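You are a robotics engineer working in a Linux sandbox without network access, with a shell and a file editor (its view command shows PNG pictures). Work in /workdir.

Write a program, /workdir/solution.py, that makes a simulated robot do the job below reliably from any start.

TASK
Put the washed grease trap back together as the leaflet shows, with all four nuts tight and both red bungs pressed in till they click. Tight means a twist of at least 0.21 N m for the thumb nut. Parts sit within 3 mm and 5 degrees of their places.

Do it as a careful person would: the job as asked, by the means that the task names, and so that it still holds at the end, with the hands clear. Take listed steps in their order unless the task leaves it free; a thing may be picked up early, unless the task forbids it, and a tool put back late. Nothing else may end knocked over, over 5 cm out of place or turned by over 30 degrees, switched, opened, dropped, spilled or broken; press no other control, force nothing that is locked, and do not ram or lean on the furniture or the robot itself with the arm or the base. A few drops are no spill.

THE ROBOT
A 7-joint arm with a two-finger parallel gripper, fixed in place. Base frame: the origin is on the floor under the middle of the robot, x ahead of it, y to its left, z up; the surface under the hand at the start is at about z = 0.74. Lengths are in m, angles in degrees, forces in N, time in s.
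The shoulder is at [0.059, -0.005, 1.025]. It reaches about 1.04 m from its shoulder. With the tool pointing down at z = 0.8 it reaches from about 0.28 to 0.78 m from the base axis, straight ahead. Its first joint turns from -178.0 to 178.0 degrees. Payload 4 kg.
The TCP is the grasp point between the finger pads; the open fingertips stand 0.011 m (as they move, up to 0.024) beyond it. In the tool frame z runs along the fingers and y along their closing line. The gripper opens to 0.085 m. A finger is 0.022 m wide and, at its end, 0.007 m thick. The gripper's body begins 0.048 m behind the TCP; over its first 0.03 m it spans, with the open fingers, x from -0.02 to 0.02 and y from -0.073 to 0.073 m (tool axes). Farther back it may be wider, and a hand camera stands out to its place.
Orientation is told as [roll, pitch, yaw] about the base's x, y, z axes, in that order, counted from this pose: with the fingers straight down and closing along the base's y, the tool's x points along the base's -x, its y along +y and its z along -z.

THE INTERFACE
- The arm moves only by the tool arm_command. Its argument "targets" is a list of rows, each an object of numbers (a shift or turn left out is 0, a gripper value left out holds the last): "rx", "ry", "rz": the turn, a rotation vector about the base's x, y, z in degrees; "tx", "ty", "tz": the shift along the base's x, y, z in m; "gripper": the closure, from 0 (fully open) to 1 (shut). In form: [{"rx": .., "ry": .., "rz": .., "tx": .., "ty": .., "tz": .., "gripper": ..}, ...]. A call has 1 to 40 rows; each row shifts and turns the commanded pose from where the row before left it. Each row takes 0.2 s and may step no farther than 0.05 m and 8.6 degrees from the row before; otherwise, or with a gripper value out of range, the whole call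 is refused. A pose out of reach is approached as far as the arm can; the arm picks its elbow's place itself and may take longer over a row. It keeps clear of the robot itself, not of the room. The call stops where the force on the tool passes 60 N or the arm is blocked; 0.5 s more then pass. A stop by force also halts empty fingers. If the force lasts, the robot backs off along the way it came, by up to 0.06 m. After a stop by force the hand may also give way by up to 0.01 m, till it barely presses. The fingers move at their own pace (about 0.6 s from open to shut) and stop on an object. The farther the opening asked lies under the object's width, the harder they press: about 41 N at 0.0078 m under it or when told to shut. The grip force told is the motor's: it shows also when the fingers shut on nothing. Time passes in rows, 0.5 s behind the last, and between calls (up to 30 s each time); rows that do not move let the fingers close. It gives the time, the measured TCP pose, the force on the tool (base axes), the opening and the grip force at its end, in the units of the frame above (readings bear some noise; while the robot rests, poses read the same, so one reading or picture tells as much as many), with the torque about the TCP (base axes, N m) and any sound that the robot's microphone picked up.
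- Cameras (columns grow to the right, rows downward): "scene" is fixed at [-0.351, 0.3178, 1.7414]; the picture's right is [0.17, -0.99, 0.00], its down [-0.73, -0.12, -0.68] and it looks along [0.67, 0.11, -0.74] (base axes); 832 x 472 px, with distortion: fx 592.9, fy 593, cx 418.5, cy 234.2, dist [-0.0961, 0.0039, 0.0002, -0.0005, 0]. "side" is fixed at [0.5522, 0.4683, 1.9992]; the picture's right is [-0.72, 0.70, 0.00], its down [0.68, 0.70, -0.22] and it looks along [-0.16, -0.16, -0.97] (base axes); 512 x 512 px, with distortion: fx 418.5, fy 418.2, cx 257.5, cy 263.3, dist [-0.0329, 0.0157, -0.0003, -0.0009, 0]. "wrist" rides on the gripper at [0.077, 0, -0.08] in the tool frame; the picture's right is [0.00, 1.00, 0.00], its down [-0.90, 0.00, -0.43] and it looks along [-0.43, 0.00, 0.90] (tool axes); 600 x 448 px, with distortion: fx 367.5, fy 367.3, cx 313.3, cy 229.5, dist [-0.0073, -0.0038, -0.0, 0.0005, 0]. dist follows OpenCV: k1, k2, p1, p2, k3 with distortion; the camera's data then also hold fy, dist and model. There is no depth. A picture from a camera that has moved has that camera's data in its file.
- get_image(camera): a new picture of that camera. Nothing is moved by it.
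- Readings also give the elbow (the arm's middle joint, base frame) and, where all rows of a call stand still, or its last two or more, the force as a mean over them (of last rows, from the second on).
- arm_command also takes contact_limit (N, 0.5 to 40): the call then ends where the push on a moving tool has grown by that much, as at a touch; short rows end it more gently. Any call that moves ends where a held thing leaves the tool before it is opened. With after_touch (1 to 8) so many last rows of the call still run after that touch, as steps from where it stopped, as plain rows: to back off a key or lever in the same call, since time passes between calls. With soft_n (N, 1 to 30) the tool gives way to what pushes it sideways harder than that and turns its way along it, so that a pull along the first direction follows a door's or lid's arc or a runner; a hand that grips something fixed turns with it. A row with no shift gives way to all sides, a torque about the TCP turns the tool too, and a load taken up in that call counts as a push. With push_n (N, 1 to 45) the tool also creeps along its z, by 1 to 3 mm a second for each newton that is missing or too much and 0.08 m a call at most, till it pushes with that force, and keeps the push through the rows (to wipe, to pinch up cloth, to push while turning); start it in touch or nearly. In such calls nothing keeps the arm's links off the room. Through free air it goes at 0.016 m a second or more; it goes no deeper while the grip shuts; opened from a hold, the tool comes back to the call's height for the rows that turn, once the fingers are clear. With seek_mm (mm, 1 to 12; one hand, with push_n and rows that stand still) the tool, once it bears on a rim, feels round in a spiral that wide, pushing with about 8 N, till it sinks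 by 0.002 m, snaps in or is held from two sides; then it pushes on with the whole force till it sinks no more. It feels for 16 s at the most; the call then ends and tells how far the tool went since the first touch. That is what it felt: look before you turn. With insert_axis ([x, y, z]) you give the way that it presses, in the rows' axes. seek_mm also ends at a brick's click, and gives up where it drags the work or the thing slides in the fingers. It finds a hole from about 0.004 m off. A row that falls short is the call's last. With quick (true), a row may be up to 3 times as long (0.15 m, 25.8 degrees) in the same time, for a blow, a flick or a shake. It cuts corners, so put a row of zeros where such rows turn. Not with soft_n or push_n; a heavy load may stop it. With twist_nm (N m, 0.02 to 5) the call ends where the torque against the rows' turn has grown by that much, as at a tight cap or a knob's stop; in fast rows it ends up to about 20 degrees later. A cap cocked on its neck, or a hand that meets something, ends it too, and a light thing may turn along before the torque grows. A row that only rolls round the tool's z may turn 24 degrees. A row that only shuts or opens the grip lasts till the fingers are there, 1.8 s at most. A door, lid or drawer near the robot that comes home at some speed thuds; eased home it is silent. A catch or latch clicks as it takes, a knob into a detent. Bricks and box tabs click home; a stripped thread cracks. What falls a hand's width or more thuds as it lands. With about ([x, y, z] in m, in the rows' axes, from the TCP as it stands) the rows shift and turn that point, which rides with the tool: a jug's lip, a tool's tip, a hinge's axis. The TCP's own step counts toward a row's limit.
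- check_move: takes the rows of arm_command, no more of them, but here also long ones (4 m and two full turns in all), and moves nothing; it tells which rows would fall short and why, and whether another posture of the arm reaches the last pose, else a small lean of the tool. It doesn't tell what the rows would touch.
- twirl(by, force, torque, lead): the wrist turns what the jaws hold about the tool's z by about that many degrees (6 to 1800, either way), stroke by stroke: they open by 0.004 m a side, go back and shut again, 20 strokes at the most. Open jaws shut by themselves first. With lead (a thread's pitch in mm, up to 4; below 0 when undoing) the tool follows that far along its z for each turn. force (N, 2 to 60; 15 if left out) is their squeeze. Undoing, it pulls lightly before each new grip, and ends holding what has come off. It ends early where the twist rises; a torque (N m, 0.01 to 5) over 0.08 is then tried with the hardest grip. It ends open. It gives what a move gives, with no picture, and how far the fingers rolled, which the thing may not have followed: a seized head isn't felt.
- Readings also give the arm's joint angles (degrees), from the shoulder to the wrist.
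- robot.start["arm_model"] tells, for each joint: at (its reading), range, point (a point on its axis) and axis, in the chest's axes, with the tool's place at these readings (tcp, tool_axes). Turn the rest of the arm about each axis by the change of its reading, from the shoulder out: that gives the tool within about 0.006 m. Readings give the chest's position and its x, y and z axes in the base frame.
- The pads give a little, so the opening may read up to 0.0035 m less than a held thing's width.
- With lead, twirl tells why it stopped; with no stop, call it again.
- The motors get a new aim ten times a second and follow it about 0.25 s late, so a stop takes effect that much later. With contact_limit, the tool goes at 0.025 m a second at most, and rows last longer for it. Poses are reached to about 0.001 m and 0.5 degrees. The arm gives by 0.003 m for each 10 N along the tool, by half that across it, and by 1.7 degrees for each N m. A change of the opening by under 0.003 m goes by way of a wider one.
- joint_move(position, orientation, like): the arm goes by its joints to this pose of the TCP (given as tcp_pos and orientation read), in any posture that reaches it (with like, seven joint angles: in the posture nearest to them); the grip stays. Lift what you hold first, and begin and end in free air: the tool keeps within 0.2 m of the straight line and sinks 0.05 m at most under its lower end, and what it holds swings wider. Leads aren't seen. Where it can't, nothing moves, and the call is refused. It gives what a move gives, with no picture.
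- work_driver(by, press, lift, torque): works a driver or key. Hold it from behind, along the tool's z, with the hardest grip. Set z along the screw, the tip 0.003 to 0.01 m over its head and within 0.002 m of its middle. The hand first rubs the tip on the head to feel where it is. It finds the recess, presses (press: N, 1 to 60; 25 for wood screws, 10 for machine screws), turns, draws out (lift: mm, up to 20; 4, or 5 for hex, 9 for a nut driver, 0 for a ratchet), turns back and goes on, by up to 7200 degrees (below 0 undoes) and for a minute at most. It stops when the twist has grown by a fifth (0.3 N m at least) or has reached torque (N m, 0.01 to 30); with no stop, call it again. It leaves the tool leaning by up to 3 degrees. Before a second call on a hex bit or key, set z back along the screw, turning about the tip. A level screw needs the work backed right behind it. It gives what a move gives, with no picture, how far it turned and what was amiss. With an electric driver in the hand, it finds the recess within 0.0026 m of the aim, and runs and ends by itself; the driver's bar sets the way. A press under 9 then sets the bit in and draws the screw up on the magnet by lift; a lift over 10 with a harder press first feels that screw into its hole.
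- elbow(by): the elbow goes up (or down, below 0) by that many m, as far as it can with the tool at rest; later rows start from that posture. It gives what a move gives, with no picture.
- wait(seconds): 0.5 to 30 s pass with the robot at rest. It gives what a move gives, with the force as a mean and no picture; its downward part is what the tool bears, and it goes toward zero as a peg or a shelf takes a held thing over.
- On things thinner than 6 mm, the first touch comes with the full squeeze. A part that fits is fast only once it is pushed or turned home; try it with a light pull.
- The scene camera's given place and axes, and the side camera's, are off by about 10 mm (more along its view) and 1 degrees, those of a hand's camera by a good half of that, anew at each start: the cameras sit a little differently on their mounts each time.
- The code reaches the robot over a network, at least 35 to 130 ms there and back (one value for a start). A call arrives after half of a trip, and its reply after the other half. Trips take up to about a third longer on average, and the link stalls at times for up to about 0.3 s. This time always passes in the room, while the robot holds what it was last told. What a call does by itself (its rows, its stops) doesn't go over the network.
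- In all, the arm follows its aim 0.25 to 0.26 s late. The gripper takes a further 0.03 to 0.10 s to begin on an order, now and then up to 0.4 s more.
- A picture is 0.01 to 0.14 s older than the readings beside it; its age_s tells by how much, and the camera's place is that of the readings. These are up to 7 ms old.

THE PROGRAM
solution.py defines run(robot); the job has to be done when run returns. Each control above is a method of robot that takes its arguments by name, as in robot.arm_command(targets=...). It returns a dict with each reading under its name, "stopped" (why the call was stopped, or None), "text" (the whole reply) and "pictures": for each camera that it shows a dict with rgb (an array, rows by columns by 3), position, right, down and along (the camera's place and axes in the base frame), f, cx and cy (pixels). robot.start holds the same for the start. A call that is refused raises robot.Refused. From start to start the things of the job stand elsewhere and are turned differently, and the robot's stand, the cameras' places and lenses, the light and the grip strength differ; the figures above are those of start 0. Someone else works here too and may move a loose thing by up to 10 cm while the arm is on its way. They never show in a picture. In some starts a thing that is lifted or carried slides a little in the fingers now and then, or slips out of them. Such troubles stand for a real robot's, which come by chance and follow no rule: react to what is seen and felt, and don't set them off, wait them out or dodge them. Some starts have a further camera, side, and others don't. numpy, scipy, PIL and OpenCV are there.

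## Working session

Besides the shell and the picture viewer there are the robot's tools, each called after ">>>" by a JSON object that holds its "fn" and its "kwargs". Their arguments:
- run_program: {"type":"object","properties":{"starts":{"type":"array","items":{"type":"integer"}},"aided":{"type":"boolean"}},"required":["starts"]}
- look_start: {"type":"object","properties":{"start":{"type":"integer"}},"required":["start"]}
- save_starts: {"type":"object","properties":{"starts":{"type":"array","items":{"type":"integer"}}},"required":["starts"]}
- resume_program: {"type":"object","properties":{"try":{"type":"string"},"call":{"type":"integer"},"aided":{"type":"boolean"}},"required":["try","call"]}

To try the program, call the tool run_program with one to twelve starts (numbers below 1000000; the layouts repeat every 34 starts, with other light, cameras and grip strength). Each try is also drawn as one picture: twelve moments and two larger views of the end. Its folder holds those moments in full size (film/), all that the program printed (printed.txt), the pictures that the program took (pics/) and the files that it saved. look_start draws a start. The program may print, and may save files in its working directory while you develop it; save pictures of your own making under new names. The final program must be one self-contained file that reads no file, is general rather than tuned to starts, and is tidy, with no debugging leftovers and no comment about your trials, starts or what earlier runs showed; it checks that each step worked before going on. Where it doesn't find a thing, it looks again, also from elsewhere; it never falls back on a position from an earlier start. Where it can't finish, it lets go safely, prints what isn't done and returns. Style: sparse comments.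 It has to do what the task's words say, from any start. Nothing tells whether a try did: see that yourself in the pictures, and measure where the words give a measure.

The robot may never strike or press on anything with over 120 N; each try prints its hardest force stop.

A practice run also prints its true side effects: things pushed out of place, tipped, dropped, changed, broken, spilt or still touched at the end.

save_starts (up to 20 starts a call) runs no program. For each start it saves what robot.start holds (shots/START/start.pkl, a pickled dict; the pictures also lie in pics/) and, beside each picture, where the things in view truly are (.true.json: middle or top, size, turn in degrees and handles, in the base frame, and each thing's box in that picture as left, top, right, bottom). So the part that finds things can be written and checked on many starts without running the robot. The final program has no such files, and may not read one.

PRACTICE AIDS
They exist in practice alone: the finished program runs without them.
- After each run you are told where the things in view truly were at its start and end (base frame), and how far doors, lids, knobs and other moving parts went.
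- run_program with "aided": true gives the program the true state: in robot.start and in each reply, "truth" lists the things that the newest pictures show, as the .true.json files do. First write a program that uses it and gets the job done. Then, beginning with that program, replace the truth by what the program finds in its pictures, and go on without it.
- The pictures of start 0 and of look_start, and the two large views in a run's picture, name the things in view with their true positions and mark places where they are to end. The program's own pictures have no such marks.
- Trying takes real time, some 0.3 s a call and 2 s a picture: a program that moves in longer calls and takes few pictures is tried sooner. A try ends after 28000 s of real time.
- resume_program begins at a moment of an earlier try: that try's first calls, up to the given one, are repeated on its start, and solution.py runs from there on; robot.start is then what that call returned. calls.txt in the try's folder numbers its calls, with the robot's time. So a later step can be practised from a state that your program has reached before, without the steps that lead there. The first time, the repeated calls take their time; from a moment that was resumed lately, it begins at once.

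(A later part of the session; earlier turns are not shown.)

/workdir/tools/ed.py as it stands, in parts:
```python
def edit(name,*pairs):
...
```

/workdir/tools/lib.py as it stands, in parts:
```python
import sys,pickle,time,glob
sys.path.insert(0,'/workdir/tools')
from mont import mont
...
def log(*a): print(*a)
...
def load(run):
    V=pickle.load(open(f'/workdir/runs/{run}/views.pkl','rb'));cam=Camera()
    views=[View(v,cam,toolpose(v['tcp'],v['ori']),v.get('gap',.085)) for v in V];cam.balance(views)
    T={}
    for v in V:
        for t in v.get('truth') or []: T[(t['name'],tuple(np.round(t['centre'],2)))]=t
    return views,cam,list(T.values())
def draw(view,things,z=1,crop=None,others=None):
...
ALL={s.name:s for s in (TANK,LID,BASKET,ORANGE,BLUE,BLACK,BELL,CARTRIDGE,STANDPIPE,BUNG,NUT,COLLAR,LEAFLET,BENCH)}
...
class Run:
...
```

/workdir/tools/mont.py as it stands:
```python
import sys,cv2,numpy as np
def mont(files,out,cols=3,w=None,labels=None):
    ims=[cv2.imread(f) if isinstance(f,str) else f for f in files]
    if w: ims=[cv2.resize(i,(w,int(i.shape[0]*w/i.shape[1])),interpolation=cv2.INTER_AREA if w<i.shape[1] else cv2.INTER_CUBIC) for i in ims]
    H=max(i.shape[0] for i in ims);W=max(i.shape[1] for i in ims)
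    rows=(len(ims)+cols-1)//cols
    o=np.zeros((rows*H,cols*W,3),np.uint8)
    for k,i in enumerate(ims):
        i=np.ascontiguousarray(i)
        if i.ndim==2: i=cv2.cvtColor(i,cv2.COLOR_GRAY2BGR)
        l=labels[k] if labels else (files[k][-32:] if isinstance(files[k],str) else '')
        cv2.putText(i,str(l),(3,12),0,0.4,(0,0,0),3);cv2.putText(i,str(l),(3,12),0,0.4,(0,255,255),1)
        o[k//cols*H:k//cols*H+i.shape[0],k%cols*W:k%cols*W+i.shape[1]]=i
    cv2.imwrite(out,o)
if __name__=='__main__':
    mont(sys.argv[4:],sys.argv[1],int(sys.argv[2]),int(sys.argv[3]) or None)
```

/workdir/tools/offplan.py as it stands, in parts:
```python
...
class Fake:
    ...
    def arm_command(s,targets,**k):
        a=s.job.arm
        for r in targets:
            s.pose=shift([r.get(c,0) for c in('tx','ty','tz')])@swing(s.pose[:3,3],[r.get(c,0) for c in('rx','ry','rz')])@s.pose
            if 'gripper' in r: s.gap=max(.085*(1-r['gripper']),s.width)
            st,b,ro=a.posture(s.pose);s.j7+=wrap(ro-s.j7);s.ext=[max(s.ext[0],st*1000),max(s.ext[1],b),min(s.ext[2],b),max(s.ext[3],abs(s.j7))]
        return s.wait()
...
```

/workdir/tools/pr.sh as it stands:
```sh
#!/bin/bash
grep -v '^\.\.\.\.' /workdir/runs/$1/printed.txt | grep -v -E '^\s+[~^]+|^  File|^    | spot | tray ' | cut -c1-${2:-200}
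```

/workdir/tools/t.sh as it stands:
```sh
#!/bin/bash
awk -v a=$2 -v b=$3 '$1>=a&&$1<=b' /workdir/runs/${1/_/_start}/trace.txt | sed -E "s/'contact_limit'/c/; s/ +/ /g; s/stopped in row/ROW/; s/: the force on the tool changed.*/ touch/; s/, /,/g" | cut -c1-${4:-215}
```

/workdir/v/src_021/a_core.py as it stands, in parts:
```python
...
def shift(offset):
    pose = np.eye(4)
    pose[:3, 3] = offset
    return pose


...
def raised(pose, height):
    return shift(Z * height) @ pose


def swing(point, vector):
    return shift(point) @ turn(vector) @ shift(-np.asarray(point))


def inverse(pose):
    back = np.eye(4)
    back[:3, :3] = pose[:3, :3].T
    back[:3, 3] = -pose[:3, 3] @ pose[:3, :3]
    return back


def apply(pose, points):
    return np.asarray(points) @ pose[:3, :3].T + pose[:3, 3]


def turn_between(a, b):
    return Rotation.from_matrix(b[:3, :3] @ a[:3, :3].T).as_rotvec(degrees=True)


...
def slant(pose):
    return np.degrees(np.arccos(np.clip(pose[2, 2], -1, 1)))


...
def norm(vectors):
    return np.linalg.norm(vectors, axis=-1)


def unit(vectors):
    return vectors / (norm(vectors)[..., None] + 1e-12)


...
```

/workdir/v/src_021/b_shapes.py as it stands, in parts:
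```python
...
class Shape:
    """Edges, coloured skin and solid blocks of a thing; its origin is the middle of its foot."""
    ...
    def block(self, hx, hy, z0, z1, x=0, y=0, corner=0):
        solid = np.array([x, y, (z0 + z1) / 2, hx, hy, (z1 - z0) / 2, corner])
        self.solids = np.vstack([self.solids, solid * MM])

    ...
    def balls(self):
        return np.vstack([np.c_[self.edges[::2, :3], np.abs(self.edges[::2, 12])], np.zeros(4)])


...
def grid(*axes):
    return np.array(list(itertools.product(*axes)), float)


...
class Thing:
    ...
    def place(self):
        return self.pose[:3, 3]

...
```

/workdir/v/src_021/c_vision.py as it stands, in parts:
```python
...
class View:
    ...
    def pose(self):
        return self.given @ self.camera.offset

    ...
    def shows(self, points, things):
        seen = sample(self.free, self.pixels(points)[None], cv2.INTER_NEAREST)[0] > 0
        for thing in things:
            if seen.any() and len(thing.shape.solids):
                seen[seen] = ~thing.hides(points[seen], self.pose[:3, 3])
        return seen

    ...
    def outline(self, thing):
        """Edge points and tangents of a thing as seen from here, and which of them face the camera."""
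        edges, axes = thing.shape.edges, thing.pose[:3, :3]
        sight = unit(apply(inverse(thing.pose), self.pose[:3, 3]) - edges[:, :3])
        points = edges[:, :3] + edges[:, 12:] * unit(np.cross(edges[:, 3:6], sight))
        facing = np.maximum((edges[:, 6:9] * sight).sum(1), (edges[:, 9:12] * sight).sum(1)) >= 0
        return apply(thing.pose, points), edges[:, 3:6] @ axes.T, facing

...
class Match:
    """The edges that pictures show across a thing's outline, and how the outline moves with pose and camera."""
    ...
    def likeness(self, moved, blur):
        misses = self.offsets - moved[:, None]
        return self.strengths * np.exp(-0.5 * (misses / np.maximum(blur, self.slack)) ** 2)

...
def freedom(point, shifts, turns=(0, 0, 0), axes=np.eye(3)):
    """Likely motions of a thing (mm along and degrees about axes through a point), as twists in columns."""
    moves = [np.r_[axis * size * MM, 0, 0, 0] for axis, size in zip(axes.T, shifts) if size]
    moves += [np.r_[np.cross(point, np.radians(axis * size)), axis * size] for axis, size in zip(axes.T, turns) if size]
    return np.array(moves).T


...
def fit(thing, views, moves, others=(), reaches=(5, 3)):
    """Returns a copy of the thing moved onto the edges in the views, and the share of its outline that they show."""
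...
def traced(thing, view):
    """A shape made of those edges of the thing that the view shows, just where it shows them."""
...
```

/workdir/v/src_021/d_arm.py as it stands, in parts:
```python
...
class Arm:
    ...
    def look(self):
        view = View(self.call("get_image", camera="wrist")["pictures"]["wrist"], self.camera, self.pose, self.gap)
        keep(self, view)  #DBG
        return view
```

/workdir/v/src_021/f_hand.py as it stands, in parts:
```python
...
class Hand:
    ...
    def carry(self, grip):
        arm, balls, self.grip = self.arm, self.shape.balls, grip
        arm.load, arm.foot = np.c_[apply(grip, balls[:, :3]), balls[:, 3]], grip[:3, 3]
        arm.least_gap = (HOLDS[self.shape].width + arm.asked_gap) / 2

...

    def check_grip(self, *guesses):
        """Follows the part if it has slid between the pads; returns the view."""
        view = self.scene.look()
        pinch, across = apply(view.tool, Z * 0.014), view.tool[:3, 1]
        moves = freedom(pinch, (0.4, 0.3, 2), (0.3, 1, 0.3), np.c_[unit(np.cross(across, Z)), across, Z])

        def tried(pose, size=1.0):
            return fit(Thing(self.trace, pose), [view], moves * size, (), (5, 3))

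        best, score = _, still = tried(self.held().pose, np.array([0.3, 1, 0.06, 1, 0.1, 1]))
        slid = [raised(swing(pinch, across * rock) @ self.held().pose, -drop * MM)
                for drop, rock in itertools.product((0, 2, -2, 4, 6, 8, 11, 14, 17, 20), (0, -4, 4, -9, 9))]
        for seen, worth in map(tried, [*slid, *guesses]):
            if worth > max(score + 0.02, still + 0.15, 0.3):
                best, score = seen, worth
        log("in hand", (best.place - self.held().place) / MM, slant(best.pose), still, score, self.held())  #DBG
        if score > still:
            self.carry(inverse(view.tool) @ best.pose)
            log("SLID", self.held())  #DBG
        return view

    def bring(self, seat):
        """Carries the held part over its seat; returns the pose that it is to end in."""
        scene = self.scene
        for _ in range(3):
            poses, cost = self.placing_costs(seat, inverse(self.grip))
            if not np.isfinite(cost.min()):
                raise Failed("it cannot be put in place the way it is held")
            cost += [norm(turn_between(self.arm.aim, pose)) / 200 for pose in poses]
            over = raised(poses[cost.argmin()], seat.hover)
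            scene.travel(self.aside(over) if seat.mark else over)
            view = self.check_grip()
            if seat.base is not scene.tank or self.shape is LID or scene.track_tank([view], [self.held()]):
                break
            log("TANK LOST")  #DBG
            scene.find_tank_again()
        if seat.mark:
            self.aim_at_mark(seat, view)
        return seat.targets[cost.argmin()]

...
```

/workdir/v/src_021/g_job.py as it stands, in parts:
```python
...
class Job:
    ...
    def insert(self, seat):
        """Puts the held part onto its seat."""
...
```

View /workdir/v/a.png

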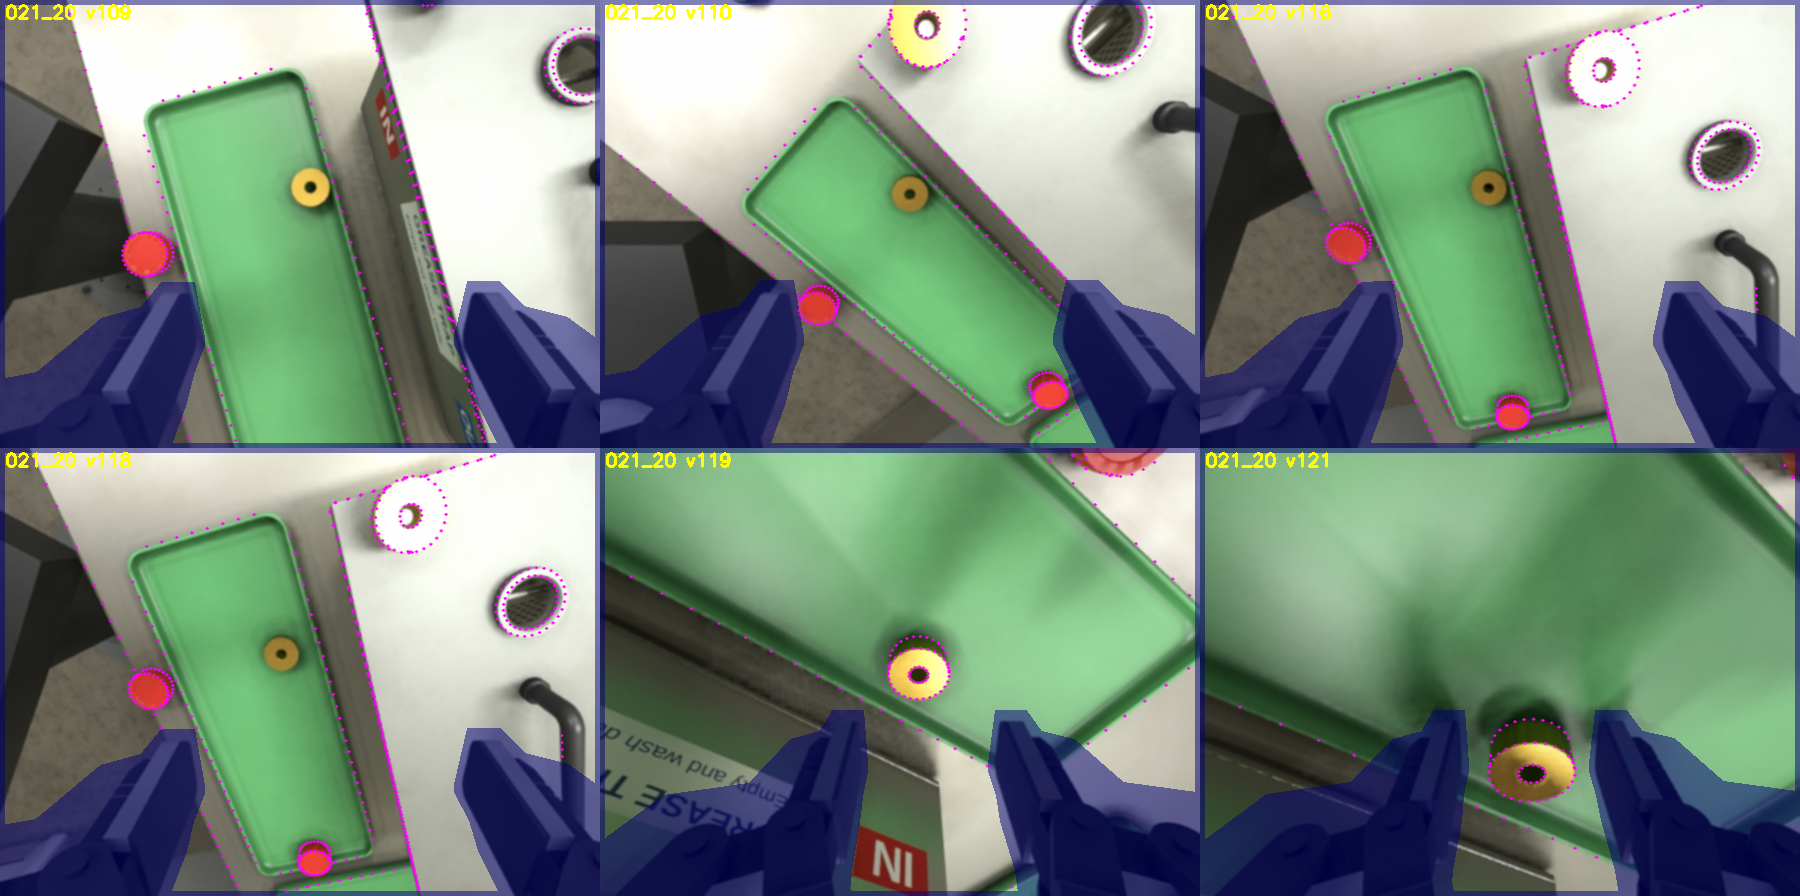

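```bash
cd /workdir; for d in runs/02[01]_*; do echo $d $(grep -E " g2[678]\.[0-9]/" $d/trace.txt | sed -E 's/.* g2[678]\.[0-9]\/([0-9]+).*/\1/' | sort -n | tail -12 | head -1) $(grep "NOTE tight" $d/printed.txt | cut -d' ' -f6- | tr '\n' ';'); done; grep -E "twist_nm': 0.(18|2[0-46-9]|3)" runs/021_start20/trace.txt | sed -E "s/ p\[.*F\[/ F[/; s/ j\[.*\]//; s/stopped in row/ROW/" | cut -c1-125 | head -60
```

```text
runs/020_start10 38 0.3 1.83e+03;0.3 1.85e+03;0.26 1.85e+03;0.3 1.84e+03;
runs/020_start12 39 0.3 1.83e+03;0.3 1950;0.3 1.86e+03;0.3 1.83e+03;
runs/020_start14 30 0.3 1.85e+03;0.3 1.85e+03;0.3 1.85e+03;0.3 1.85e+03;
runs/020_start15 30 0.3 1.84e+03;0.3 1.84e+03;0.3 1.83e+03;0.3 1.87e+03;
runs/020_start16 24 0.235 1950;0.26 1920;0.22 1950;0.26 1920;
runs/020_start17 35 0.3 1.85e+03;0.3 1.85e+03;0.3 1.84e+03;0.3 1.83e+03;
runs/020_start19 33 0.3 1.83e+03;0.3 1.86e+03;0.3 1.85e+03;0.3 1.86e+03;
runs/020_start24 33 0.26 1.85e+03;0.3 1.84e+03;0.3 1.84e+03;0.3 1.85e+03;
runs/020_start29 30 0.235 1.92e+03;0.3 1950;0.3 1.85e+03;0.3 1950;
runs/020_start6 0
runs/020_start7 22 0.26 1950;0.26 1830;0.26 1950;0.26 1920;
runs/020_start9 0
runs/021_start20 21 0.235 1950;0.22 1920;0.235 1950;0.235 1920;
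runs/021_start21 29 0.3 1.87e+03;0.3 1.83e+03;0.3 1.89e+03;0.3 1.84e+03;
runs/021_start23 37 0.3 1.84e+03;0.3 1.84e+03;0.3 1830;0.3 1.86e+03;
runs/021_start25 44 0.3 1.84e+03;0.3 1.83e+03;0.3 1950;0.3 1.84e+03;
runs/021_start27 29 0.3 1.84e+03;0.3 1.84e+03;0.3 1.86e+03;0.3 1.86e+03;
runs/021_start28 28 0.3 1.84e+03;0.3 1.85e+03;0.3 1.86e+03;0.3 1.86e+03;
runs/021_start30 36 0.3 1980;0.3 1.83e+03;0.3 1.85e+03;0.3 1.83e+03;
runs/021_start31
runs/021_start32 30 0.3 1.84e+03;0.3 1.84e+03;0.3 1.85e+03;0.3 1.86e+03;
runs/021_start33 0
runs/021_start6 30 0.3 1.84e+03;0.3 1.84e+03;0.3 1830;0.3 1.84e+03;
runs/021_start9 0
377 679.2 n30 {'twist_nm': 0.18} F[0.1 0.3 0.9] T[-0.05, 0.07, -0.16] g26.7/22  ROW 4: the torque grew by the amount asked; t
381 686.3 n10 {'twist_nm': 0.3} F[-1.1  0.5  0.2] T[-0.06, 0.02, 0.11] g27.0/18  
385 691.8 n10 {'twist_nm': 0.26} F[-1.1 -0.8  0.5] T[0.05, -0.07, 0.06] g27.1/18  ROW 3: the torque grew by the amount asked;
389 698.5 n10 {'twist_nm': 0.26} F[-0.1 -0.7  0.7] T[-0.01, -0.02, 0.0] g27.2/17  
393 704.2 n10 {'twist_nm': 0.235} F[-0.5  0.9  0.6] T[0.02, -0.04, 0.01] g27.4/18  ROW 3: the torque grew by the amount asked
397 708.3 n10 {'twist_nm': 0.235} F[-0.9 -0.3 -0.7] T[0.05, -0.09, -0.04] g27.0/17  ROW 3: the torque grew by the amount aske
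461 895.4 n33 {'twist_nm': 0.18} F[-0.1 -0.6  0.5] T[-0.09, -0.01, -0.08] g26.8/17  ROW 4: the torque grew by the amount aske
465 901.5 n10 {'twist_nm': 0.3} F[-0.1  0.3  0.7] T[-0.01, -0.03, 0.07] g27.3/21  ROW 6: the torque grew by the amount asked;
469 909.8 n10 {'twist_nm': 0.3} F[-0.8 -1.4  0.3] T[0.07, -0.04, 0.16] g27.2/18  
473 919.1 n10 {'twist_nm': 0.26} F[-1.6 -0.2 -0.6] T[-0.02, 0.01, 0.2] g27.0/17  
477 927.0 n10 {'twist_nm': 0.235} F[-3.2 -0.3  0.9] T[0.07, 0.08, 0.13] g26.7/18  
481 932.5 n10 {'twist_nm': 0.22} F[-0.5 -0.2 -0.2] T[-0.04, 0.03, 0.01] g27.2/18  ROW 2: the torque grew by the amount asked;
485 938.0 n10 {'twist_nm': 0.22} F[-1.   0.6 -1.3] T[0.01, -0.01, 0.02] g27.0/18  ROW 8: the torque grew by the amount asked;
617 1401.0 n30 {'twist_nm': 0.18} F[-0.9 -0.4 -0.9] T[0.03, -0.04, -0.12] g27.1/18  ROW 5: the torque grew by the amount aske
621 1409.2 n10 {'twist_nm': 0.3} F[-1.9  1.1  0.6] T[0.02, 0.14, -0.02] g27.2/21  
625 1417.1 n10 {'twist_nm': 0.26} F[-2.1  2.  -0.1] T[0.0, 0.07, -0.05] g27.2/18  
629 1422.7 n10 {'twist_nm': 0.235} F[ 0.5 -0.7 -0.6] T[0.03, -0.01, 0.07] g27.2/18  ROW 3: the torque grew by the amount aske
633 1427.3 n10 {'twist_nm': 0.235} F[-0.4 -0.3 -0.8] T[0.05, 0.01, -0.04] g27.2/21  ROW 3: the torque grew by the amount aske
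711 1668.4 n33 {'twist_nm': 0.18} F[-0.4  1.3  0.1] T[-0.02, -0.07, -0.05] g27.0/18  ROW 5: the torque grew by the amount ask
715 1676.2 n10 {'twist_nm': 0.3} F[-3.5  0.1 -0.1] T[-0.07, 0.01, -0.01] g27.2/21  
719 1684.8 n10 {'twist_nm': 0.26} F[-4.9 -1.   0.6] T[-0.01, 0.04, 0.01] g27.2/18  
728 1695.7 n10 {'twist_nm': 0.235} F[-1.3 -1.1  0.6] T[-0.01, 0.01, 0.05] g27.4/18  ROW 3: the torque grew by the amount aske
732 1702.0 n10 {'twist_nm': 0.235} F[-0.5  0.4  0. ] T[-0.03, -0.04, -0.02] g27.1/17  ROW 8: the torque grew by the amount as
```

```bash
cd /workdir; python3 - <<'E'
import pickle,numpy as np
L=pickle.load(open('runs/021_start20/log.pkl','rb'))
for c,t,p,o,g,tr in L['hist']:
    if p is not None and (c in range(369,400,4) or c in range(457,488,4) or c in range(613,636,4) or c in (707,711,715,719,728,732)):
        n=[x for x in tr if 'nut' in x['name'] and np.linalg.norm(np.array(x['centre'])-p)<.05]
        print(c,o,[(x['yaw'],x['centre']) for x in n])
E
bash tools/t.sh 021_20 373 378
```

```text
369 [-0.2, -0.1, -44.9] [(1.0, [0.366, 0.363, 0.877])]
373 [-0.2, -0.1, -44.5] [(-138.0, [0.366, 0.363, 0.876])]
377 [-0.2, -0.1, -67.5] [(-142.0, [0.366, 0.363, 0.876])]
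381 [0.1, 0.1, -104.3] [(-151.0, [0.366, 0.363, 0.876])]
385 [0.0, -0.1, -48.1] [(-151.0, [0.366, 0.363, 0.876])]
389 [-0.5, -0.1, -105.0] [(-151.0, [0.366, 0.363, 0.876])]
393 [-0.1, 0.1, -49.2] [(-152.0, [0.366, 0.363, 0.876])]
397 [-0.1, 0.1, -48.3] [(-152.0, [0.366, 0.363, 0.876])]
457 [-0.3, -0.2, 45.5] [(-15.0, [0.646, 0.238, 0.876])]
461 [-0.1, 0.0, -66.9] [(-22.0, [0.646, 0.238, 0.876])]
465 [-0.3, -0.1, -75.8] [(-28.0, [0.646, 0.238, 0.876])]
469 [0.1, -0.2, -104.7] [(-29.0, [0.646, 0.238, 0.876])]
473 [-0.1, -0.1, -104.3] [(-29.0, [0.646, 0.238, 0.876])]
477 [-0.1, 0.3, -104.5] [(-29.0, [0.646, 0.238, 0.876])]
481 [-0.2, 0.1, -46.8] [(-29.0, [0.646, 0.238, 0.876])]
485 [-0.1, 0.0, -78.3] [(-30.0, [0.646, 0.238, 0.876])]
613 [-0.3, 0.1, 75.1] [(-171.0, [0.444, 0.441, 0.876])]
617 [0.0, 0.0, -72.3] [(-178.0, [0.444, 0.441, 0.876])]
621 [-0.1, 0.1, -104.3] [(178.0, [0.444, 0.441, 0.876])]
625 [-0.3, 0.2, -104.6] [(177.0, [0.444, 0.441, 0.876])]
629 [-0.1, 0.2, -51.3] [(177.0, [0.444, 0.441, 0.876])]
633 [0.0, 0.3, -49.4] [(177.0, [0.444, 0.441, 0.876])]
707 [-0.1, -0.1, 45.4] []
711 [-0.2, -0.1, -71.8] []
715 [-0.1, -0.1, -104.8] []
719 [-0.3, 0.3, -104.7] []
728 [0.2, -0.1, -53.1] []
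732 [-0.3, 0.1, -82.6] []
373 675.3 n32 p[0.3659,0.3621,0.8946] miss[-0.3 -0.4 0.7] [-0.2 0.1 0.3] F[ 0.3 -0.09 0.06] T[-0.01,0.0,-0.02] g38.6/0 j[ 27 36 -36 93 24 59 65] 
375 676.5 n3 {c: 4} p[0.3659,0.3622,0.8947] miss[-0.1 -0.4 0.8] [-0.1 -0. 0.2] F[0.19 0.05 0.04] T[0.03,0.02,0.04] g38.6/0 j[ 27 36 -36 93 24 59 65] 
376 677.5 n1 p[0.3662,0.3622,0.8946] miss[ 0.3 -0.2 0.3] [-0.2 0.1 -0.4] F[ 0.93 -0.1 -0.14] T[-0.03,0.01,-0.03] g28.0/19 j[ 27 36 -36 93 24 59 64] 
377 679.2 n30 {'twist_nm': 0.18} p[0.3661,0.3621,0.8938] miss[-0.1 -0.6 -0.5] [-2.000e-01 -1.000e-01 -1.428e+02] F[0.1 0.3 0.9] T[-0.05,0.07,-0.16] g26.7/22 j[ 31 35 -30 93 20 58 46] ROW 4: the torque grew by the am
378 680.2 n1 p[0.3661,0.3626,0.8943] miss[0. 0.5 0.5] [-0. 0. 0.3] F[-0.24 -0.47 -0.34] T[0.01,0.0,0.01] g38.7/0 j[ 31 35 -30 93 20 58 46] 
```

```bash
cd /workdir; cat > solution.py <<'E'
import numpy as np
def run(robot):
    out=[]
    def yaw(r):
        return [t['yaw'] for t in r.get('truth') or [] if 'nut' in t['name'] and abs(t['centre'][0]-.366)<.02 and abs(t['centre'][1]-.363)<.02]
    def go(rows,**k): return robot.arm_command(targets=rows,**k)
    def g(mm): return go([{'gripper':1-mm/85}])
    def rep(tag,r): print(tag,r['orientation'][2],yaw(r),r['torque'][2],r['grip_force'],(r['stopped'] or '')[:22],end=' | ')
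    for rnd in range(2):
        rep('\nback',go([{'rz':5}]*4))
        for i in range(22):
            r=go([{'rz':-2.5}]);print(int(yaw(r)[0]),r['torque'][2],end='; ')
        g(38);go([{'rz':5}]*7);g(18.5)
    def stroke(tag,rows,gap=18.5,**k):
        a=g(gap)['orientation'][2];r=go(rows,**k);rep('\n'+tag,r);g(38);d=(a-r['orientation'][2]+10)%360-10;go([{'rz':d/20}]*20)
    g(38)
    stroke('plain',[{'rz':-6}]*10);stroke('plain',[{'rz':-6}]*10)
    stroke('shut',[{'rz':-6}]*10,0)
    stroke('fast',[{'rz':-15}]*6);stroke('fast',[{'rz':-23}]*5)
    r=robot.twirl(by=60,force=60,torque=.35);rep('\ntwirl',r);print(r['text'][:300])
E
```

```text
(no output)
```

>>> {"fn": "resume_program", "kwargs": {"try": "021_start20", "call": 376, "aided": true}}

```text
start 20: the program ran to its end; ended at 787 s after 74 calls; force stops 0; side effects: none; picture: runs/023_start20/film.png
truly, at the start (base frame, m): grease trap tank middle [0.506, 0.301, 0.808], turned -45.0 degrees; strainer basket middle [0.596, -0.008, 0.794], turned 115.0 degrees; slotted black baffle middle [0.721, 0.11, 0.795], turned 45.0 degrees; blue weir baffle middle [0.687, 0.076, 0.795], turned 45.0 degrees; orange outlet baffle middle [0.755, 0.144, 0.795], turned 45.0 degrees; enzyme cartridge middle [0.877, -0.039, 0.784], turned 118.0 degrees; white standpipe middle [0.706, 0.265, 0.773], turned 39.0 degrees; grey trap bell middle [0.687, -0.087, 0.777], turned -47.0 degrees; grease trap lid middle [0.272, 0.687, 0.777], turned -36.0 degrees; nylon collar middle [0.337, 0.193, 0.748], turned 127.0 degrees; nylon collar middle [0.248, 0.329, 0.744], turned 0.0 degrees; nylon collar middle [0.424, 0.18, 0.748], turned -117.0 degrees; nylon collar middle [0.367, 0.09, 0.744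], turned 120.0 degrees; thumb nut middle [0.359, 0.266, 0.751], turned 39.0 degrees; thumb nut middle [0.406, 0.136, 0.751], turned -101.0 degrees; thumb nut middle [0.41, 0.033, 0.747], turned 90.0 degrees
truly, at the end (base frame, m): grease trap tank middle [0.505, 0.301, 0.808], turned -45.0 degrees; strainer basket middle [0.442, 0.363, 0.797], turned 135.0 degrees; slotted black baffle middle [0.473, 0.332, 0.798], turned 135.0 degrees; blue weir baffle middle [0.509, 0.299, 0.798], turned 135.0 degrees; orange outlet baffle middle [0.541, 0.265, 0.798], turned 135.0 degrees; enzyme cartridge middle [0.49, 0.316, 0.791], turned 88.0 degrees; white standpipe middle [0.569, 0.238, 0.78], turned -52.0 degrees; grey trap bell middle [0.569, 0.238, 0.812], turned -77.0 degrees; grease trap lid middle [0.505, 0.302, 0.878], turned -45.0 degrees; nylon collar middle [0.444, 0.441, 0.864], turned 137.0 degrees; nylon collar middle [0.366, 0.363, 0.864], turned -50.0 degrees; nylon collar middle [0.568, 0.16, 0.865], turned -35.0 degrees; nylon collar middle [0.645, 0.238, 0.865], turned 120.0 degrees; thumb nut middle [0.359, 0.266, 0.751], turned 39.0 degrees; thumb nut middle [0.365, 0.363, 0.876], turned -153.0 degrees; thumb nut middle [0.41, 0.033, 0.747], turned 90.0 degrees

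back -24.9 [-129.0] 0.09 17.2  | -132 0.07; -134 0.12; -137 0.14; -139 0.14; -141 0.14; -144 0.21; -146 0.18; -148 0.21; -150 0.19; -151 0.26; -151 0.17; -152 0.13; -152 0.14; -152 0.12; -152 0.14; -152 0.06; -152 0.08; -152 0.02; -152 -0.04; -152 0.03; -152 0.15; -152 0.26; 
back -25.0 [-132.0] -0.05 17.5  | -134 0.1; -136 0.13; -138 0.12; -140 0.15; -142 0.12; -144 0.16; -146 0.22; -147 0.18; -148 0.2; -148 0.2; -148 0.17; -148 0.14; -149 0.08; -149 0.1; -149 0.07; -149 0.06; -149 -0.02; -149 -0.06; -149 0.03; -149 0.19; -149 0.23; -149 0.14; 
plain -104.7 [-151.0] 0.01 17.6  | 
plain -104.8 [-151.0] 0.02 21.0  | 
shut -104.7 [-151.0] -0.06 21.7  | 
fast -134.9 [-152.0] -0.01 17.3  | 
fast -160.0 [-152.0] -0.04 18.4  | 
twirl -104.5 [-153.0] -0.04 0.1  | t: 786.6
tcp_pos: [0.3652, 0.3627, 0.8947]
orientation: [-0.2, -0.1, -104.5]
wrist_force: [0.1, 0.5, 1.0]
mean force: [0.12, -0.02, -1.09]
torque: [0.02, -0.02, -0.04]
finger_gap: 0.0409
grip_force: 0.1
joint angles: [64.4, 32.1, 22.6, 94.5, -14.3, 56.5, 38.5]
elbow: [0.1638, 0.2011, 1.3795]
chest p
```

```bash
cd /workdir
cat tools/ed.py; sed -n 298,306p src/c_vision.py; cat > /tmp/e.py <<'E'
import sys;sys.path.insert(0,'/workdir/tools')
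from ed import edit
edit('f_',
('    def check_grip(self, *guesses):','    def bring(self, seat):'),
'''    def rises(self, target):
        """How high the points of the held part are over their places."""
        return apply(self.held().pose - target, self.shape.balls[:, :3])[:, 2]

    def check_grip(self, *guesses):
        """Follows the part if it has slid or swung between the pads; returns the view."""
        view, held = self.scene.look(), self.held()
        pinch, across = apply(held.pose, Z * HOLDS[self.shape].pinch), view.tool[:3, 1]
        along, swings = unit(np.cross(across, Z)), HOLDS[self.shape].swings
        axes = np.c_[along, across, np.cross(along, across)]
        moves = freedom(pinch, (0.4, 0.3, 2), (0.3 + max(swings) / 8, 1, 0.3), axes)

        def tried(pose, size=1.0):
            return fit(Thing(self.trace, pose), [view], moves * size, (), (5, 3))

        best, score = _, still = tried(held.pose, np.array([0.3, 1, 0.06, 1, 0.1, 1]))
        slid = [raised(swing(pinch, across * rock + along * roll) @ held.pose, -drop * MM)
                for roll, drop, rock in grid(swings, (0, 2, -2, 4, 6, 8, 11, 14, 17, 20), (0, -4, 4, -9, 9))]
        for seen, worth in map(tried, slid + [pose for pose in guesses if norm(pose[:3, 3] - held.place) < 0.024]):
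            if worth > max(score + 0.02, still + 0.15, 0.3):
                best, score = seen, worth
        log("in hand", (best.place - held.place) / MM, slant(best.pose), still, score, held)  #DBG
        if score > still or (max(swings) and abs(turn_between(held.pose, best.pose) @ along) > 0.7):
            self.carry(inverse(view.tool) @ best.pose)
            log("SLID", self.held())  #DBG
        return view

''')
E
cat > /tmp/ih.py <<'E'
import sys;sys.path.insert(0,'/workdir/tools')
import lib
from lib import *
import types
names=sys.argv[1].split(',')
for d in sorted(glob.glob('runs/02[01]_*')):
    r=Run(d[5:]);prev=None
    for i,m in enumerate(r.M):
        h=m['held']
        if h and h[0] in names:
            v=r.view(i);sh=ALL[h[0]]
            if not prev: tr=traced(r.held(i)[0],v);grip=h[1]
            else:
                H=Hand.__new__(Hand);H.shape,H.grip,H.trace=sh,grip,tr;H.arm=types.SimpleNamespace(pose=v.tool,asked_gap=0);H.scene=types.SimpleNamespace(look=lambda:v)
                o=[];lib.log=lambda *a:o.append(a);t0=time.time();H.check_grip();grip=H.grip
                T=[t for t in m['truth'] if h[0].split()[0] in t['name'].split()]
                if T:
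                    t=min(T,key=lambda t:norm(H.held().middle-t['centre']));e=(H.held().middle-t['centre'])*1000
                    if len(o)>1 or norm(e[:2])>1.5: print(d[5:],i,h[0],'SLID' if len(o)>1 else '    ','%.2f %.2f'%o[0][3:5],np.round(e,1),'slant %.1f true %d'%(slant(H.held().pose),t['tilt']),'%.1fs'%(time.time()-t0))
        prev=h
E
python3 /tmp/ih.py basket,lid
```

```text
def edit(name,*pairs):
    import glob
    p=glob.glob(f'/workdir/src/{name}*')[0];t=open(p).read()
    for a,b in zip(pairs[::2],pairs[1::2]):
        if isinstance(a,tuple):
            assert t.count(a[0])==1,(name,a[0],t.count(a[0]));i=t.index(a[0]);j=t.index(a[1],i+len(a[0])) if a[1] else len(t);t=t[:i]+b+t[j:]
        else:
            assert t.count(a)==1,(name,a,t.count(a));t=t.replace(a,b)
    open(p,'w').write(t)
        kernel = (rows.T * -tangents ** 2) @ columns
        return sum(cv2.filter2D(layer, -1, part.astype(np.float32), borderType=cv2.BORDER_CONSTANT)
                   for layer, part in zip(self.field(level), (kernel.real, kernel.imag)))

    def best(self, shape, rest, count, yaws=None):
        """The likeliest poses of a shape that rests as given, at any of the yaws."""
        edges, cell, period = shape.edges, self.cell * self.coarse, shape.period
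        tangents = edges[:, 3:6] @ rest[:3, :3].T
        points = apply(rest, edges[:, :3]) + edges[:, 12:] * unit(np.cross(tangents, Z))
020_start10 76 lid SLID 0.46 0.63 [-0.4 -1.8  0.9] slant 4.1 true 3 0.1s
020_start14 53 basket      0.62 0.62 [ 0.7 -1.4  0.3] slant 0.2 true 2 0.1s
020_start16 52 basket SLID 0.56 0.80 [-0.2 -0.1  1.6] slant 0.2 true 1 0.1s
020_start19 56 basket      0.66 0.66 [ 1.  -1.7 -0.1] slant 0.2 true 2 0.1s
020_start6 51 basket      0.77 0.77 [1.7 0.9 1.3] slant 0.3 true 0 0.1s
020_start7 80 lid      0.70 0.70 [ 1.  -1.2  0.5] slant 0.2 true 0 0.1s
021_start27 61 lid SLID 0.60 0.81 [ 0.1 -0.   0.8] slant 1.7 true 2 0.2s
021_start31 54 basket SLID 0.43 0.73 [-4.  -2.   6.3] slant 0.3 true 4 0.1s
021_start31 55 basket      0.64 0.64 [-3.8 -2.   5.9] slant 0.2 true 4 0.1s
021_start31 56 basket SLID 0.42 0.59 [-5.3 -4.7 -6.1] slant 0.6 true 8 0.2s
021_start6 59 lid SLID 0.59 0.81 [-1.  -0.9  1.2] slant 2.3 true 2 0.1s
021_start9 60 lid SLID 0.52 0.84 [ 0.3 -0.2  0.1] slant 2.7 true 3 0.1s
021_start9 61 lid SLID 0.38 0.86 [-0.2 -0.6 -0.1] slant 3.5 true 4 0.2s
021_start9 62 lid SLID 0.49 0.87 [-0.3 -0.3 -0. ] slant 3.9 true 4 0.1s
021_start9 63 lid SLID 0.69 0.87 [-0.5 -0.3 -0.1] slant 3.7 true 4 0.1s
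```

```bash
cd /workdir; cat > /tmp/e.py <<'E'
import sys;sys.path.insert(0,'/workdir/tools')
from ed import edit
edit('f_',
('    def check_grip(self, *guesses):','    def bring(self, seat):'),
'''    def rises(self, target):
        """How high each point of the held part is over its place."""
        return apply(self.held().pose - target, self.shape.balls[:, :3])[:, 2]

    def check_grip(self, *guesses):
        """Follows the part if it has slid between the pads or swung on its handle; returns the view."""
        view, held, hangs = self.scene.look(), self.held(), self.shape in (BASKET, LID)
        pinch, across = apply(view.tool, Z * (0.006 if hangs else 0.014)), view.tool[:3, 1]
        along = unit(np.cross(across, Z))
        up = np.cross(along, across)
        moves = freedom(pinch, (0.4, 0.3, 2), (1.2 if hangs else 0.3, 1, 0.3), np.c_[along, across, up])

        def tried(pose, size=1.0):
            return fit(Thing(self.trace, pose), [view], moves * size, (), (5, 3))

        best, score = _, still = tried(held.pose, np.array([0.3, 1, 0.06, 0.25 if hangs else 1, 0.1, 1]))
        slides = grid((0, 2, -2, 4, 6, 8, 11, 14, 17, 20), (0, -4, 4, -9, 9), (0, -4, 4, -8, 8) if hangs else [0])
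        slid = [shift(-up * drop * MM) @ swing(pinch, across * rock + along * roll) @ held.pose
                for drop, rock, roll in slides]
        for seen, worth in map(tried, slid + [pose for pose in guesses if norm(pose[:3, 3] - held.place) < 0.024]):
            if worth > max(score + 0.02, still + 0.15, 0.3):
                best, score = seen, worth
        log("in hand", (best.place - held.place) / MM, slant(best.pose), still, score, held)  #DBG
        if score > still:
            self.carry(inverse(view.tool) @ best.pose)
            log("SLID", self.held())  #DBG
        return view

''')
E
python3 /tmp/e.py; python3 /tmp/ih.py basket,lid
```

```text
020_start10 76 lid SLID 0.49 0.66 [ 3.   0.  -6.7] slant 4.4 true 3 0.8s
020_start14 53 basket      0.62 0.62 [ 0.7 -1.4  0.3] slant 0.2 true 2 0.6s
020_start16 52 basket SLID 0.56 0.81 [-0.2  0.5  0.4] slant 0.9 true 1 0.5s
020_start19 56 basket      0.66 0.66 [ 1.  -1.7 -0.1] slant 0.2 true 2 0.5s
020_start6 51 basket      0.77 0.77 [1.7 0.9 1.3] slant 0.3 true 0 0.5s
020_start7 80 lid      0.70 0.70 [ 1.  -1.2  0.5] slant 0.2 true 0 0.8s
021_start27 61 lid SLID 0.62 0.81 [0.1 0.  0.9] slant 1.6 true 2 0.7s
021_start31 54 basket SLID 0.43 0.78 [-1.1 -0.8  1.1] slant 3.5 true 4 0.5s
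021_start31 56 basket SLID 0.44 0.81 [-0.  -1.1  0.8] slant 7.7 true 8 0.5s
021_start6 59 lid SLID 0.64 0.79 [-0.  -0.4 -1. ] slant 1.5 true 2 0.5s
021_start9 60 lid SLID 0.53 0.86 [ 0.3 -0.   0.1] slant 2.7 true 3 0.8s
021_start9 61 lid SLID 0.37 0.84 [-0.1 -0.7 -0.2] slant 3.6 true 4 0.7s
021_start9 62 lid SLID 0.51 0.84 [-0.1 -0.5 -0.4] slant 3.4 true 4 0.8s
021_start9 63 lid SLID 0.63 0.86 [-0.4 -0.5 -0.2] slant 3.5 true 4 0.8s
```

```bash
cd /workdir; bash tools/pr.sh 020_start10 | sed -n '/===== lid/,/===== collar/p'; cat > /tmp/b.py <<'E'
import sys;sys.path.insert(0,'/workdir/tools')
from lib import *
r=Run('020_start10');a=[i for i,m in enumerate(r.M) if m['held'] and m['held'][0]=='lid'];print(a);h=r.held(a[0])[0];tr=traced(h,r.view(a[0]));print(len(tr.edges))
ims=[]
for i in (a[0],a[1],76):
    v=r.view(i);t=Thing(tr,v.tool@r.M[a[0]]['held'][1])
    ims.append(draw(v,[t]))
cv2.imwrite('v/a.png',np.hstack(ims))
E
python3 /tmp/b.py
```

```text
236 v57 380s ===== lid
236 v57 380s chosen 8.39 tilt 1 [-0.000 1.25 40.8] 27.4 [0.078 0.837 0.778] 2.28
238 v58 386s refine lid [1.07 -0.803 -0.675] 1.87 0.789 <err 1.0 0.5 -0.0 t3>
240 v59 388s refine lid [-0.025 0.065 0.117] 1.97 0.69 <err 1.0 0.6 0.1 t3>
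242 v59 392s find again lid
246 v61 399s chosen 8.26 tilt 1 [0.000 -1.25 40.8] 27.4 [0.078 0.837 0.778] 2.19
248 v62 405s refine lid [0.766 -0.279 -0.599] 1.95 0.766 <err 0.8 -0.2 0.2 t3>
250 v63 408s refine lid [-0.021 0.060 0.132] 2.22 0.685 <err 0.7 -0.0 0.3 t3>
252 v63 411s find again lid
256 v65 417s chosen 8.31 tilt 1 [0.000 -1.25 40.8] 27.4 [0.078 0.837 0.778] 2.19
258 v66 424s refine lid [0.618 -0.076 -0.719] 1.86 0.781 <err 0.6 0.2 0.0 t3>
260 v67 426s refine lid [0.033 0.187 0.481] 2.45 0.683 <err 0.5 0.6 0.5 t3>
262 v67 429s find again lid
266 v69 436s chosen 8.36 tilt 1 [0.000 -1.25 40.8] 27.4 [0.078 0.838 0.778] 2.18
268 v70 443s refine lid [0.735 -0.311 -1.03] 1.94 0.765 <err 0.7 0.3 -0.1 t3>
270 v71 445s refine lid [-0.097 0.014 0.095] 1.91 0.689 <err 0.6 0.3 0.0 t3>
272 v72 448s refine lid [-0.034 0.045 -0.124] 1.92 0.531 <err 1.6 -0.6 -0.1 t3>
275 v73 450s grip 9.4 39.1 31 <err 0.8 -1.0 -0.3 t2>
279 v74 460s in hand [0.125 0.105 0.039] 0.426 0.727 0.727 <err -0.5 -1.0 0.1 t0>
284 v75 465s in hand [0.305 0.195 0.107] 0.272 0.703 0.703 <err -1.0 -1.1 -0.5 t0>
284 v75 465s caught at 18.6 [0.2 -0.2 -2.9] <err -1.0 -1.1 -0.5 t0>
295 v75 479s pecked in [0.559 -1.06 0.000] [0.000 0.000 -0.000]
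297 v76 480s in hand [-0.65 1.39 1.82] 4.13 0.46 0.634 <err -0.3 -2.0 -0.9 t3>
297 v76 480s SLID <err -0.4 -1.8 0.9 t3>
297 v76 480s caught at 14 [1.1 -0.9 -1.3] <err -0.4 -1.8 0.9 t3>
300 v76 484s pecked in [-0.000 0.000 0.000] [0.000 0.000 -0.000]
301 v76 486s seated 0.769 [-0.7 -0.3 -3.6] <err -0.9 -1.6 1.7 t0>
304 v77 489s CHECK lid [-0.332 -0.948 -0.235] 0.337 0.754 <err 0.7 -0.7 0.7 t0>
304 v77 489s ===== collar
[73, 74, 75, 76]
31
```

View /workdir/v/a.png

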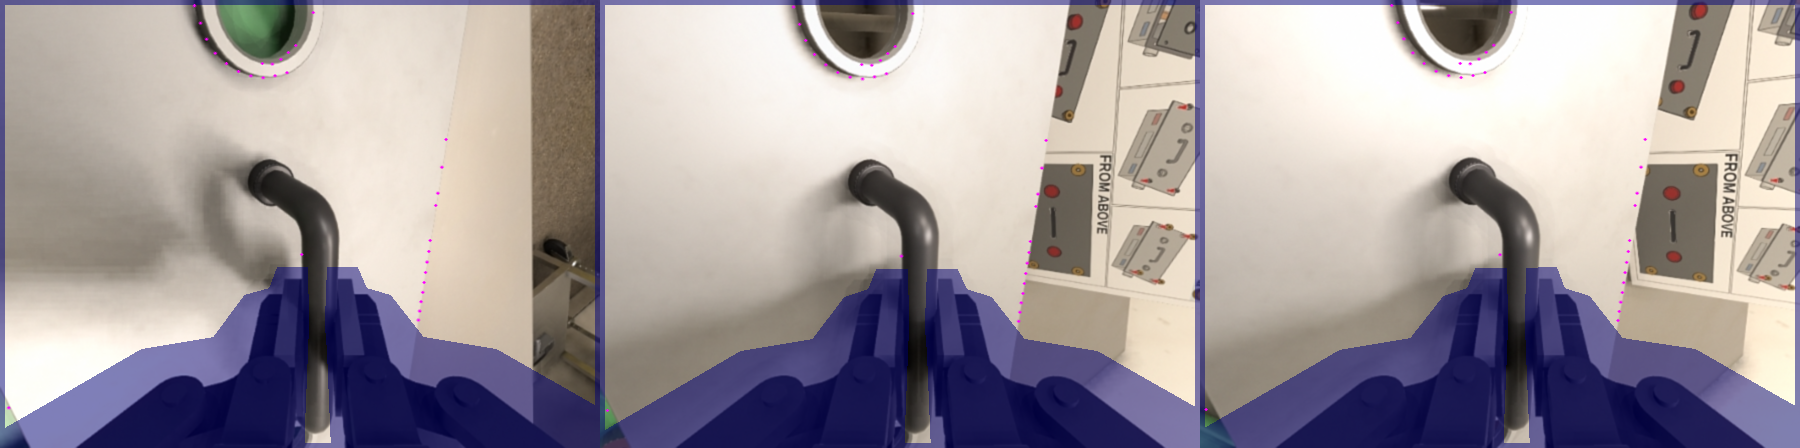

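```bash
cd /workdir; cat > /tmp/b.py <<'E'
import sys;sys.path.insert(0,'/workdir/tools')
from lib import *
S=[]
for d in sorted(glob.glob('runs/02[01]_*')):
    r=Run(d[5:]);a=[i for i,m in enumerate(r.M) if m['held'] and m['held'][0]=='lid']
    if a: S.append((r.view(a[0]),r.held(a[0])[0].pose))
def sc(sh):
    return np.mean([Match([(Thing(sh,p),v,v.outline(Thing(sh,p))[2]&v.shows(v.outline(Thing(sh,p))[0],()))],3).likeness(np.zeros(1),1.5).max(1).mean() for v,p in S])
def bend(R,r,xl=40,h=38.5):
    s=Shape('x');a=np.radians(np.linspace(0,90,4))
    for side in (-1,1):
        P=[(side*(xl-R+R*np.sin(t)),0,h-R+R*np.cos(t)) for t in a]+[(side*xl,0,9)]
        for p,q in zip(P,P[1:]): s.rod(p,q,r,3)
    return s
for r in (4.4,4.6,4.8,5,5.2): print(r,[(R,round(sc(bend(R,r)),2)) for R in (6,8,10,12,14)])
for xl in (38,39,40,41): print(xl,[(h,round(sc(bend(10,5,xl,h)),2)) for h in (37,38,38.5,39,40)])
def ring(r,z):
    s=Shape('x')
    for x in (-40,40): s.ring(r,z,x=x)
    return s
for z in (3,4,5,6,7): print(z,[(r,round(sc(ring(r,z)),2)) for r in (5.5,6,6.5,7,7.5)])
E
python3 /tmp/b.py
```

```text
4.4 [(6, np.float64(0.43)), (8, np.float64(0.43)), (10, np.float64(0.41)), (12, np.float64(0.4)), (14, np.float64(0.39))]
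4.6 [(6, np.float64(0.48)), (8, np.float64(0.48)), (10, np.float64(0.47)), (12, np.float64(0.47)), (14, np.float64(0.46))]
4.8 [(6, np.float64(0.51)), (8, np.float64(0.5)), (10, np.float64(0.51)), (12, np.float64(0.51)), (14, np.float64(0.51))]
5 [(6, np.float64(0.49)), (8, np.float64(0.5)), (10, np.float64(0.51)), (12, np.float64(0.51)), (14, np.float64(0.52))]
5.2 [(6, np.float64(0.45)), (8, np.float64(0.47)), (10, np.float64(0.48)), (12, np.float64(0.48)), (14, np.float64(0.5))]
38 [(37, np.float64(0.49)), (38, np.float64(0.49)), (38.5, np.float64(0.5)), (39, np.float64(0.48)), (40, np.float64(0.49))]
39 [(37, np.float64(0.51)), (38, np.float64(0.5)), (38.5, np.float64(0.51)), (39, np.float64(0.5)), (40, np.float64(0.5))]
40 [(37, np.float64(0.52)), (38, np.float64(0.51)), (38.5, np.float64(0.51)), (39, np.float64(0.5)), (40, np.float64(0.5))]
41 [(37, np.float64(0.5)), (38, np.float64(0.5)), (38.5, np.float64(0.49)), (39, np.float64(0.49)), (40, np.float64(0.49))]
3 [(5.5, np.float64(0.28)), (6, np.float64(0.35)), (6.5, np.float64(0.36)), (7, np.float64(0.4)), (7.5, np.float64(0.4))]
4 [(5.5, np.float64(0.26)), (6, np.float64(0.35)), (6.5, np.float64(0.37)), (7, np.float64(0.39)), (7.5, np.float64(0.41))]
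5 [(5.5, np.float64(0.25)), (6, np.float64(0.33)), (6.5, np.float64(0.38)), (7, np.float64(0.4)), (7.5, np.float64(0.41))]
6 [(5.5, np.float64(0.25)), (6, np.float64(0.32)), (6.5, np.float64(0.38)), (7, np.float64(0.41)), (7.5, np.float64(0.4))]
7 [(5.5, np.float64(0.27)), (6, np.float64(0.31)), (6.5, np.float64(0.38)), (7, np.float64(0.43)), (7.5, np.float64(0.39))]
```

```bash
cd /workdir; cat > /tmp/e.py <<'E'
import sys;sys.path.insert(0,'/workdir/tools')
from ed import edit
edit('b_',
'''    shape.block(44.6, 4.6, 3, 43.1)
    shape.rod((-32, 0, 38.5), (32, 0, 38.5), 4.6)
''','''    shape.block(36, 4, 34.5, 42.8)
''',
'''        shape.rod((np.sign(x) * 40, 0, 10), (np.sign(x) * 40, 0, 30), 4.6)
''','''    for side in (-1, 1):
        handle = [(side * x, 0, z) for x, z in ((0, 38.5), (30, 38.5), (35.5, 36), (38.5, 32), (40, 27), (40, 9))]
        for a, b in zip(handle, handle[1:]):
            shape.rod(a, b, 4.8)
        shape.ring(7, 6, x=side * 40)
        shape.block(4.8, 4.8, 3, 36, side * 40, 0, 4.8)
''')
edit('f_',
'''            if worth > max(score + 0.02, still + 0.15, 0.3):
''','''            worth -= 3 * norm(seen.place - held.place)
            if worth > max(score + 0.01, still + 0.13, 0.3):
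''')
E
python3 /tmp/e.py; python3 /tmp/ih.py basket,lid;  cat > /tmp/b.py <<'E'
import sys;sys.path.insert(0,'/workdir/tools')
from lib import *
ims=[]
for n in ('020_start10','021_start9','021_start6'):
    r=Run(n);a=[i for i,m in enumerate(r.M) if m['held'] and m['held'][0]=='lid'];h=r.held(a[0])[0];tr=traced(h,r.view(a[0]));print(len(tr.edges))
    v=r.view(a[0]);ims.append(np.vstack([draw(v,[t],z=2)[150:600,300:900] for t in (h,Thing(tr,h.pose))]))
cv2.imwrite('v/a.png',np.hstack(ims))
E
python3 /tmp/b.py
```

```text
020_start10 76 lid      0.48 0.48 [-0.3 -2.  -1. ] slant 0.6 true 3 0.5s
020_start14 53 basket SLID 0.62 0.76 [ 0.3 -0.   1.4] slant 1.3 true 2 0.6s
020_start16 52 basket SLID 0.56 0.79 [-0.2  0.5  0.4] slant 0.9 true 1 0.6s
020_start19 56 basket      0.66 0.66 [ 1.  -1.7 -0.1] slant 0.2 true 2 0.5s
020_start6 51 basket      0.77 0.77 [1.7 0.9 1.3] slant 0.3 true 0 0.5s
020_start7 80 lid      0.75 0.75 [ 1.  -1.2  0.3] slant 0.2 true 0 0.8s
021_start27 61 lid SLID 0.66 0.84 [ 0.1 -0.   0.8] slant 1.6 true 2 0.8s
021_start31 54 basket SLID 0.43 0.76 [-1.1 -0.8  1.1] slant 3.5 true 4 0.5s
021_start31 56 basket SLID 0.44 0.79 [-0.  -1.1  0.8] slant 7.7 true 8 0.6s
021_start6 59 lid SLID 0.66 0.81 [-0.8 -0.8  0.2] slant 2.5 true 2 0.6s
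021_start9 60 lid SLID 0.57 0.86 [ 0.3 -0.1 -0. ] slant 2.7 true 3 0.8s
021_start9 61 lid SLID 0.40 0.86 [-0.1 -0.7 -0.4] slant 3.5 true 4 0.8s
021_start9 62 lid SLID 0.56 0.84 [-0.2 -0.4 -0.5] slant 3.4 true 4 1.0s
021_start9 63 lid SLID 0.67 0.86 [-0.4 -0.4 -0.4] slant 3.5 true 4 1.6s
47
135
78
```

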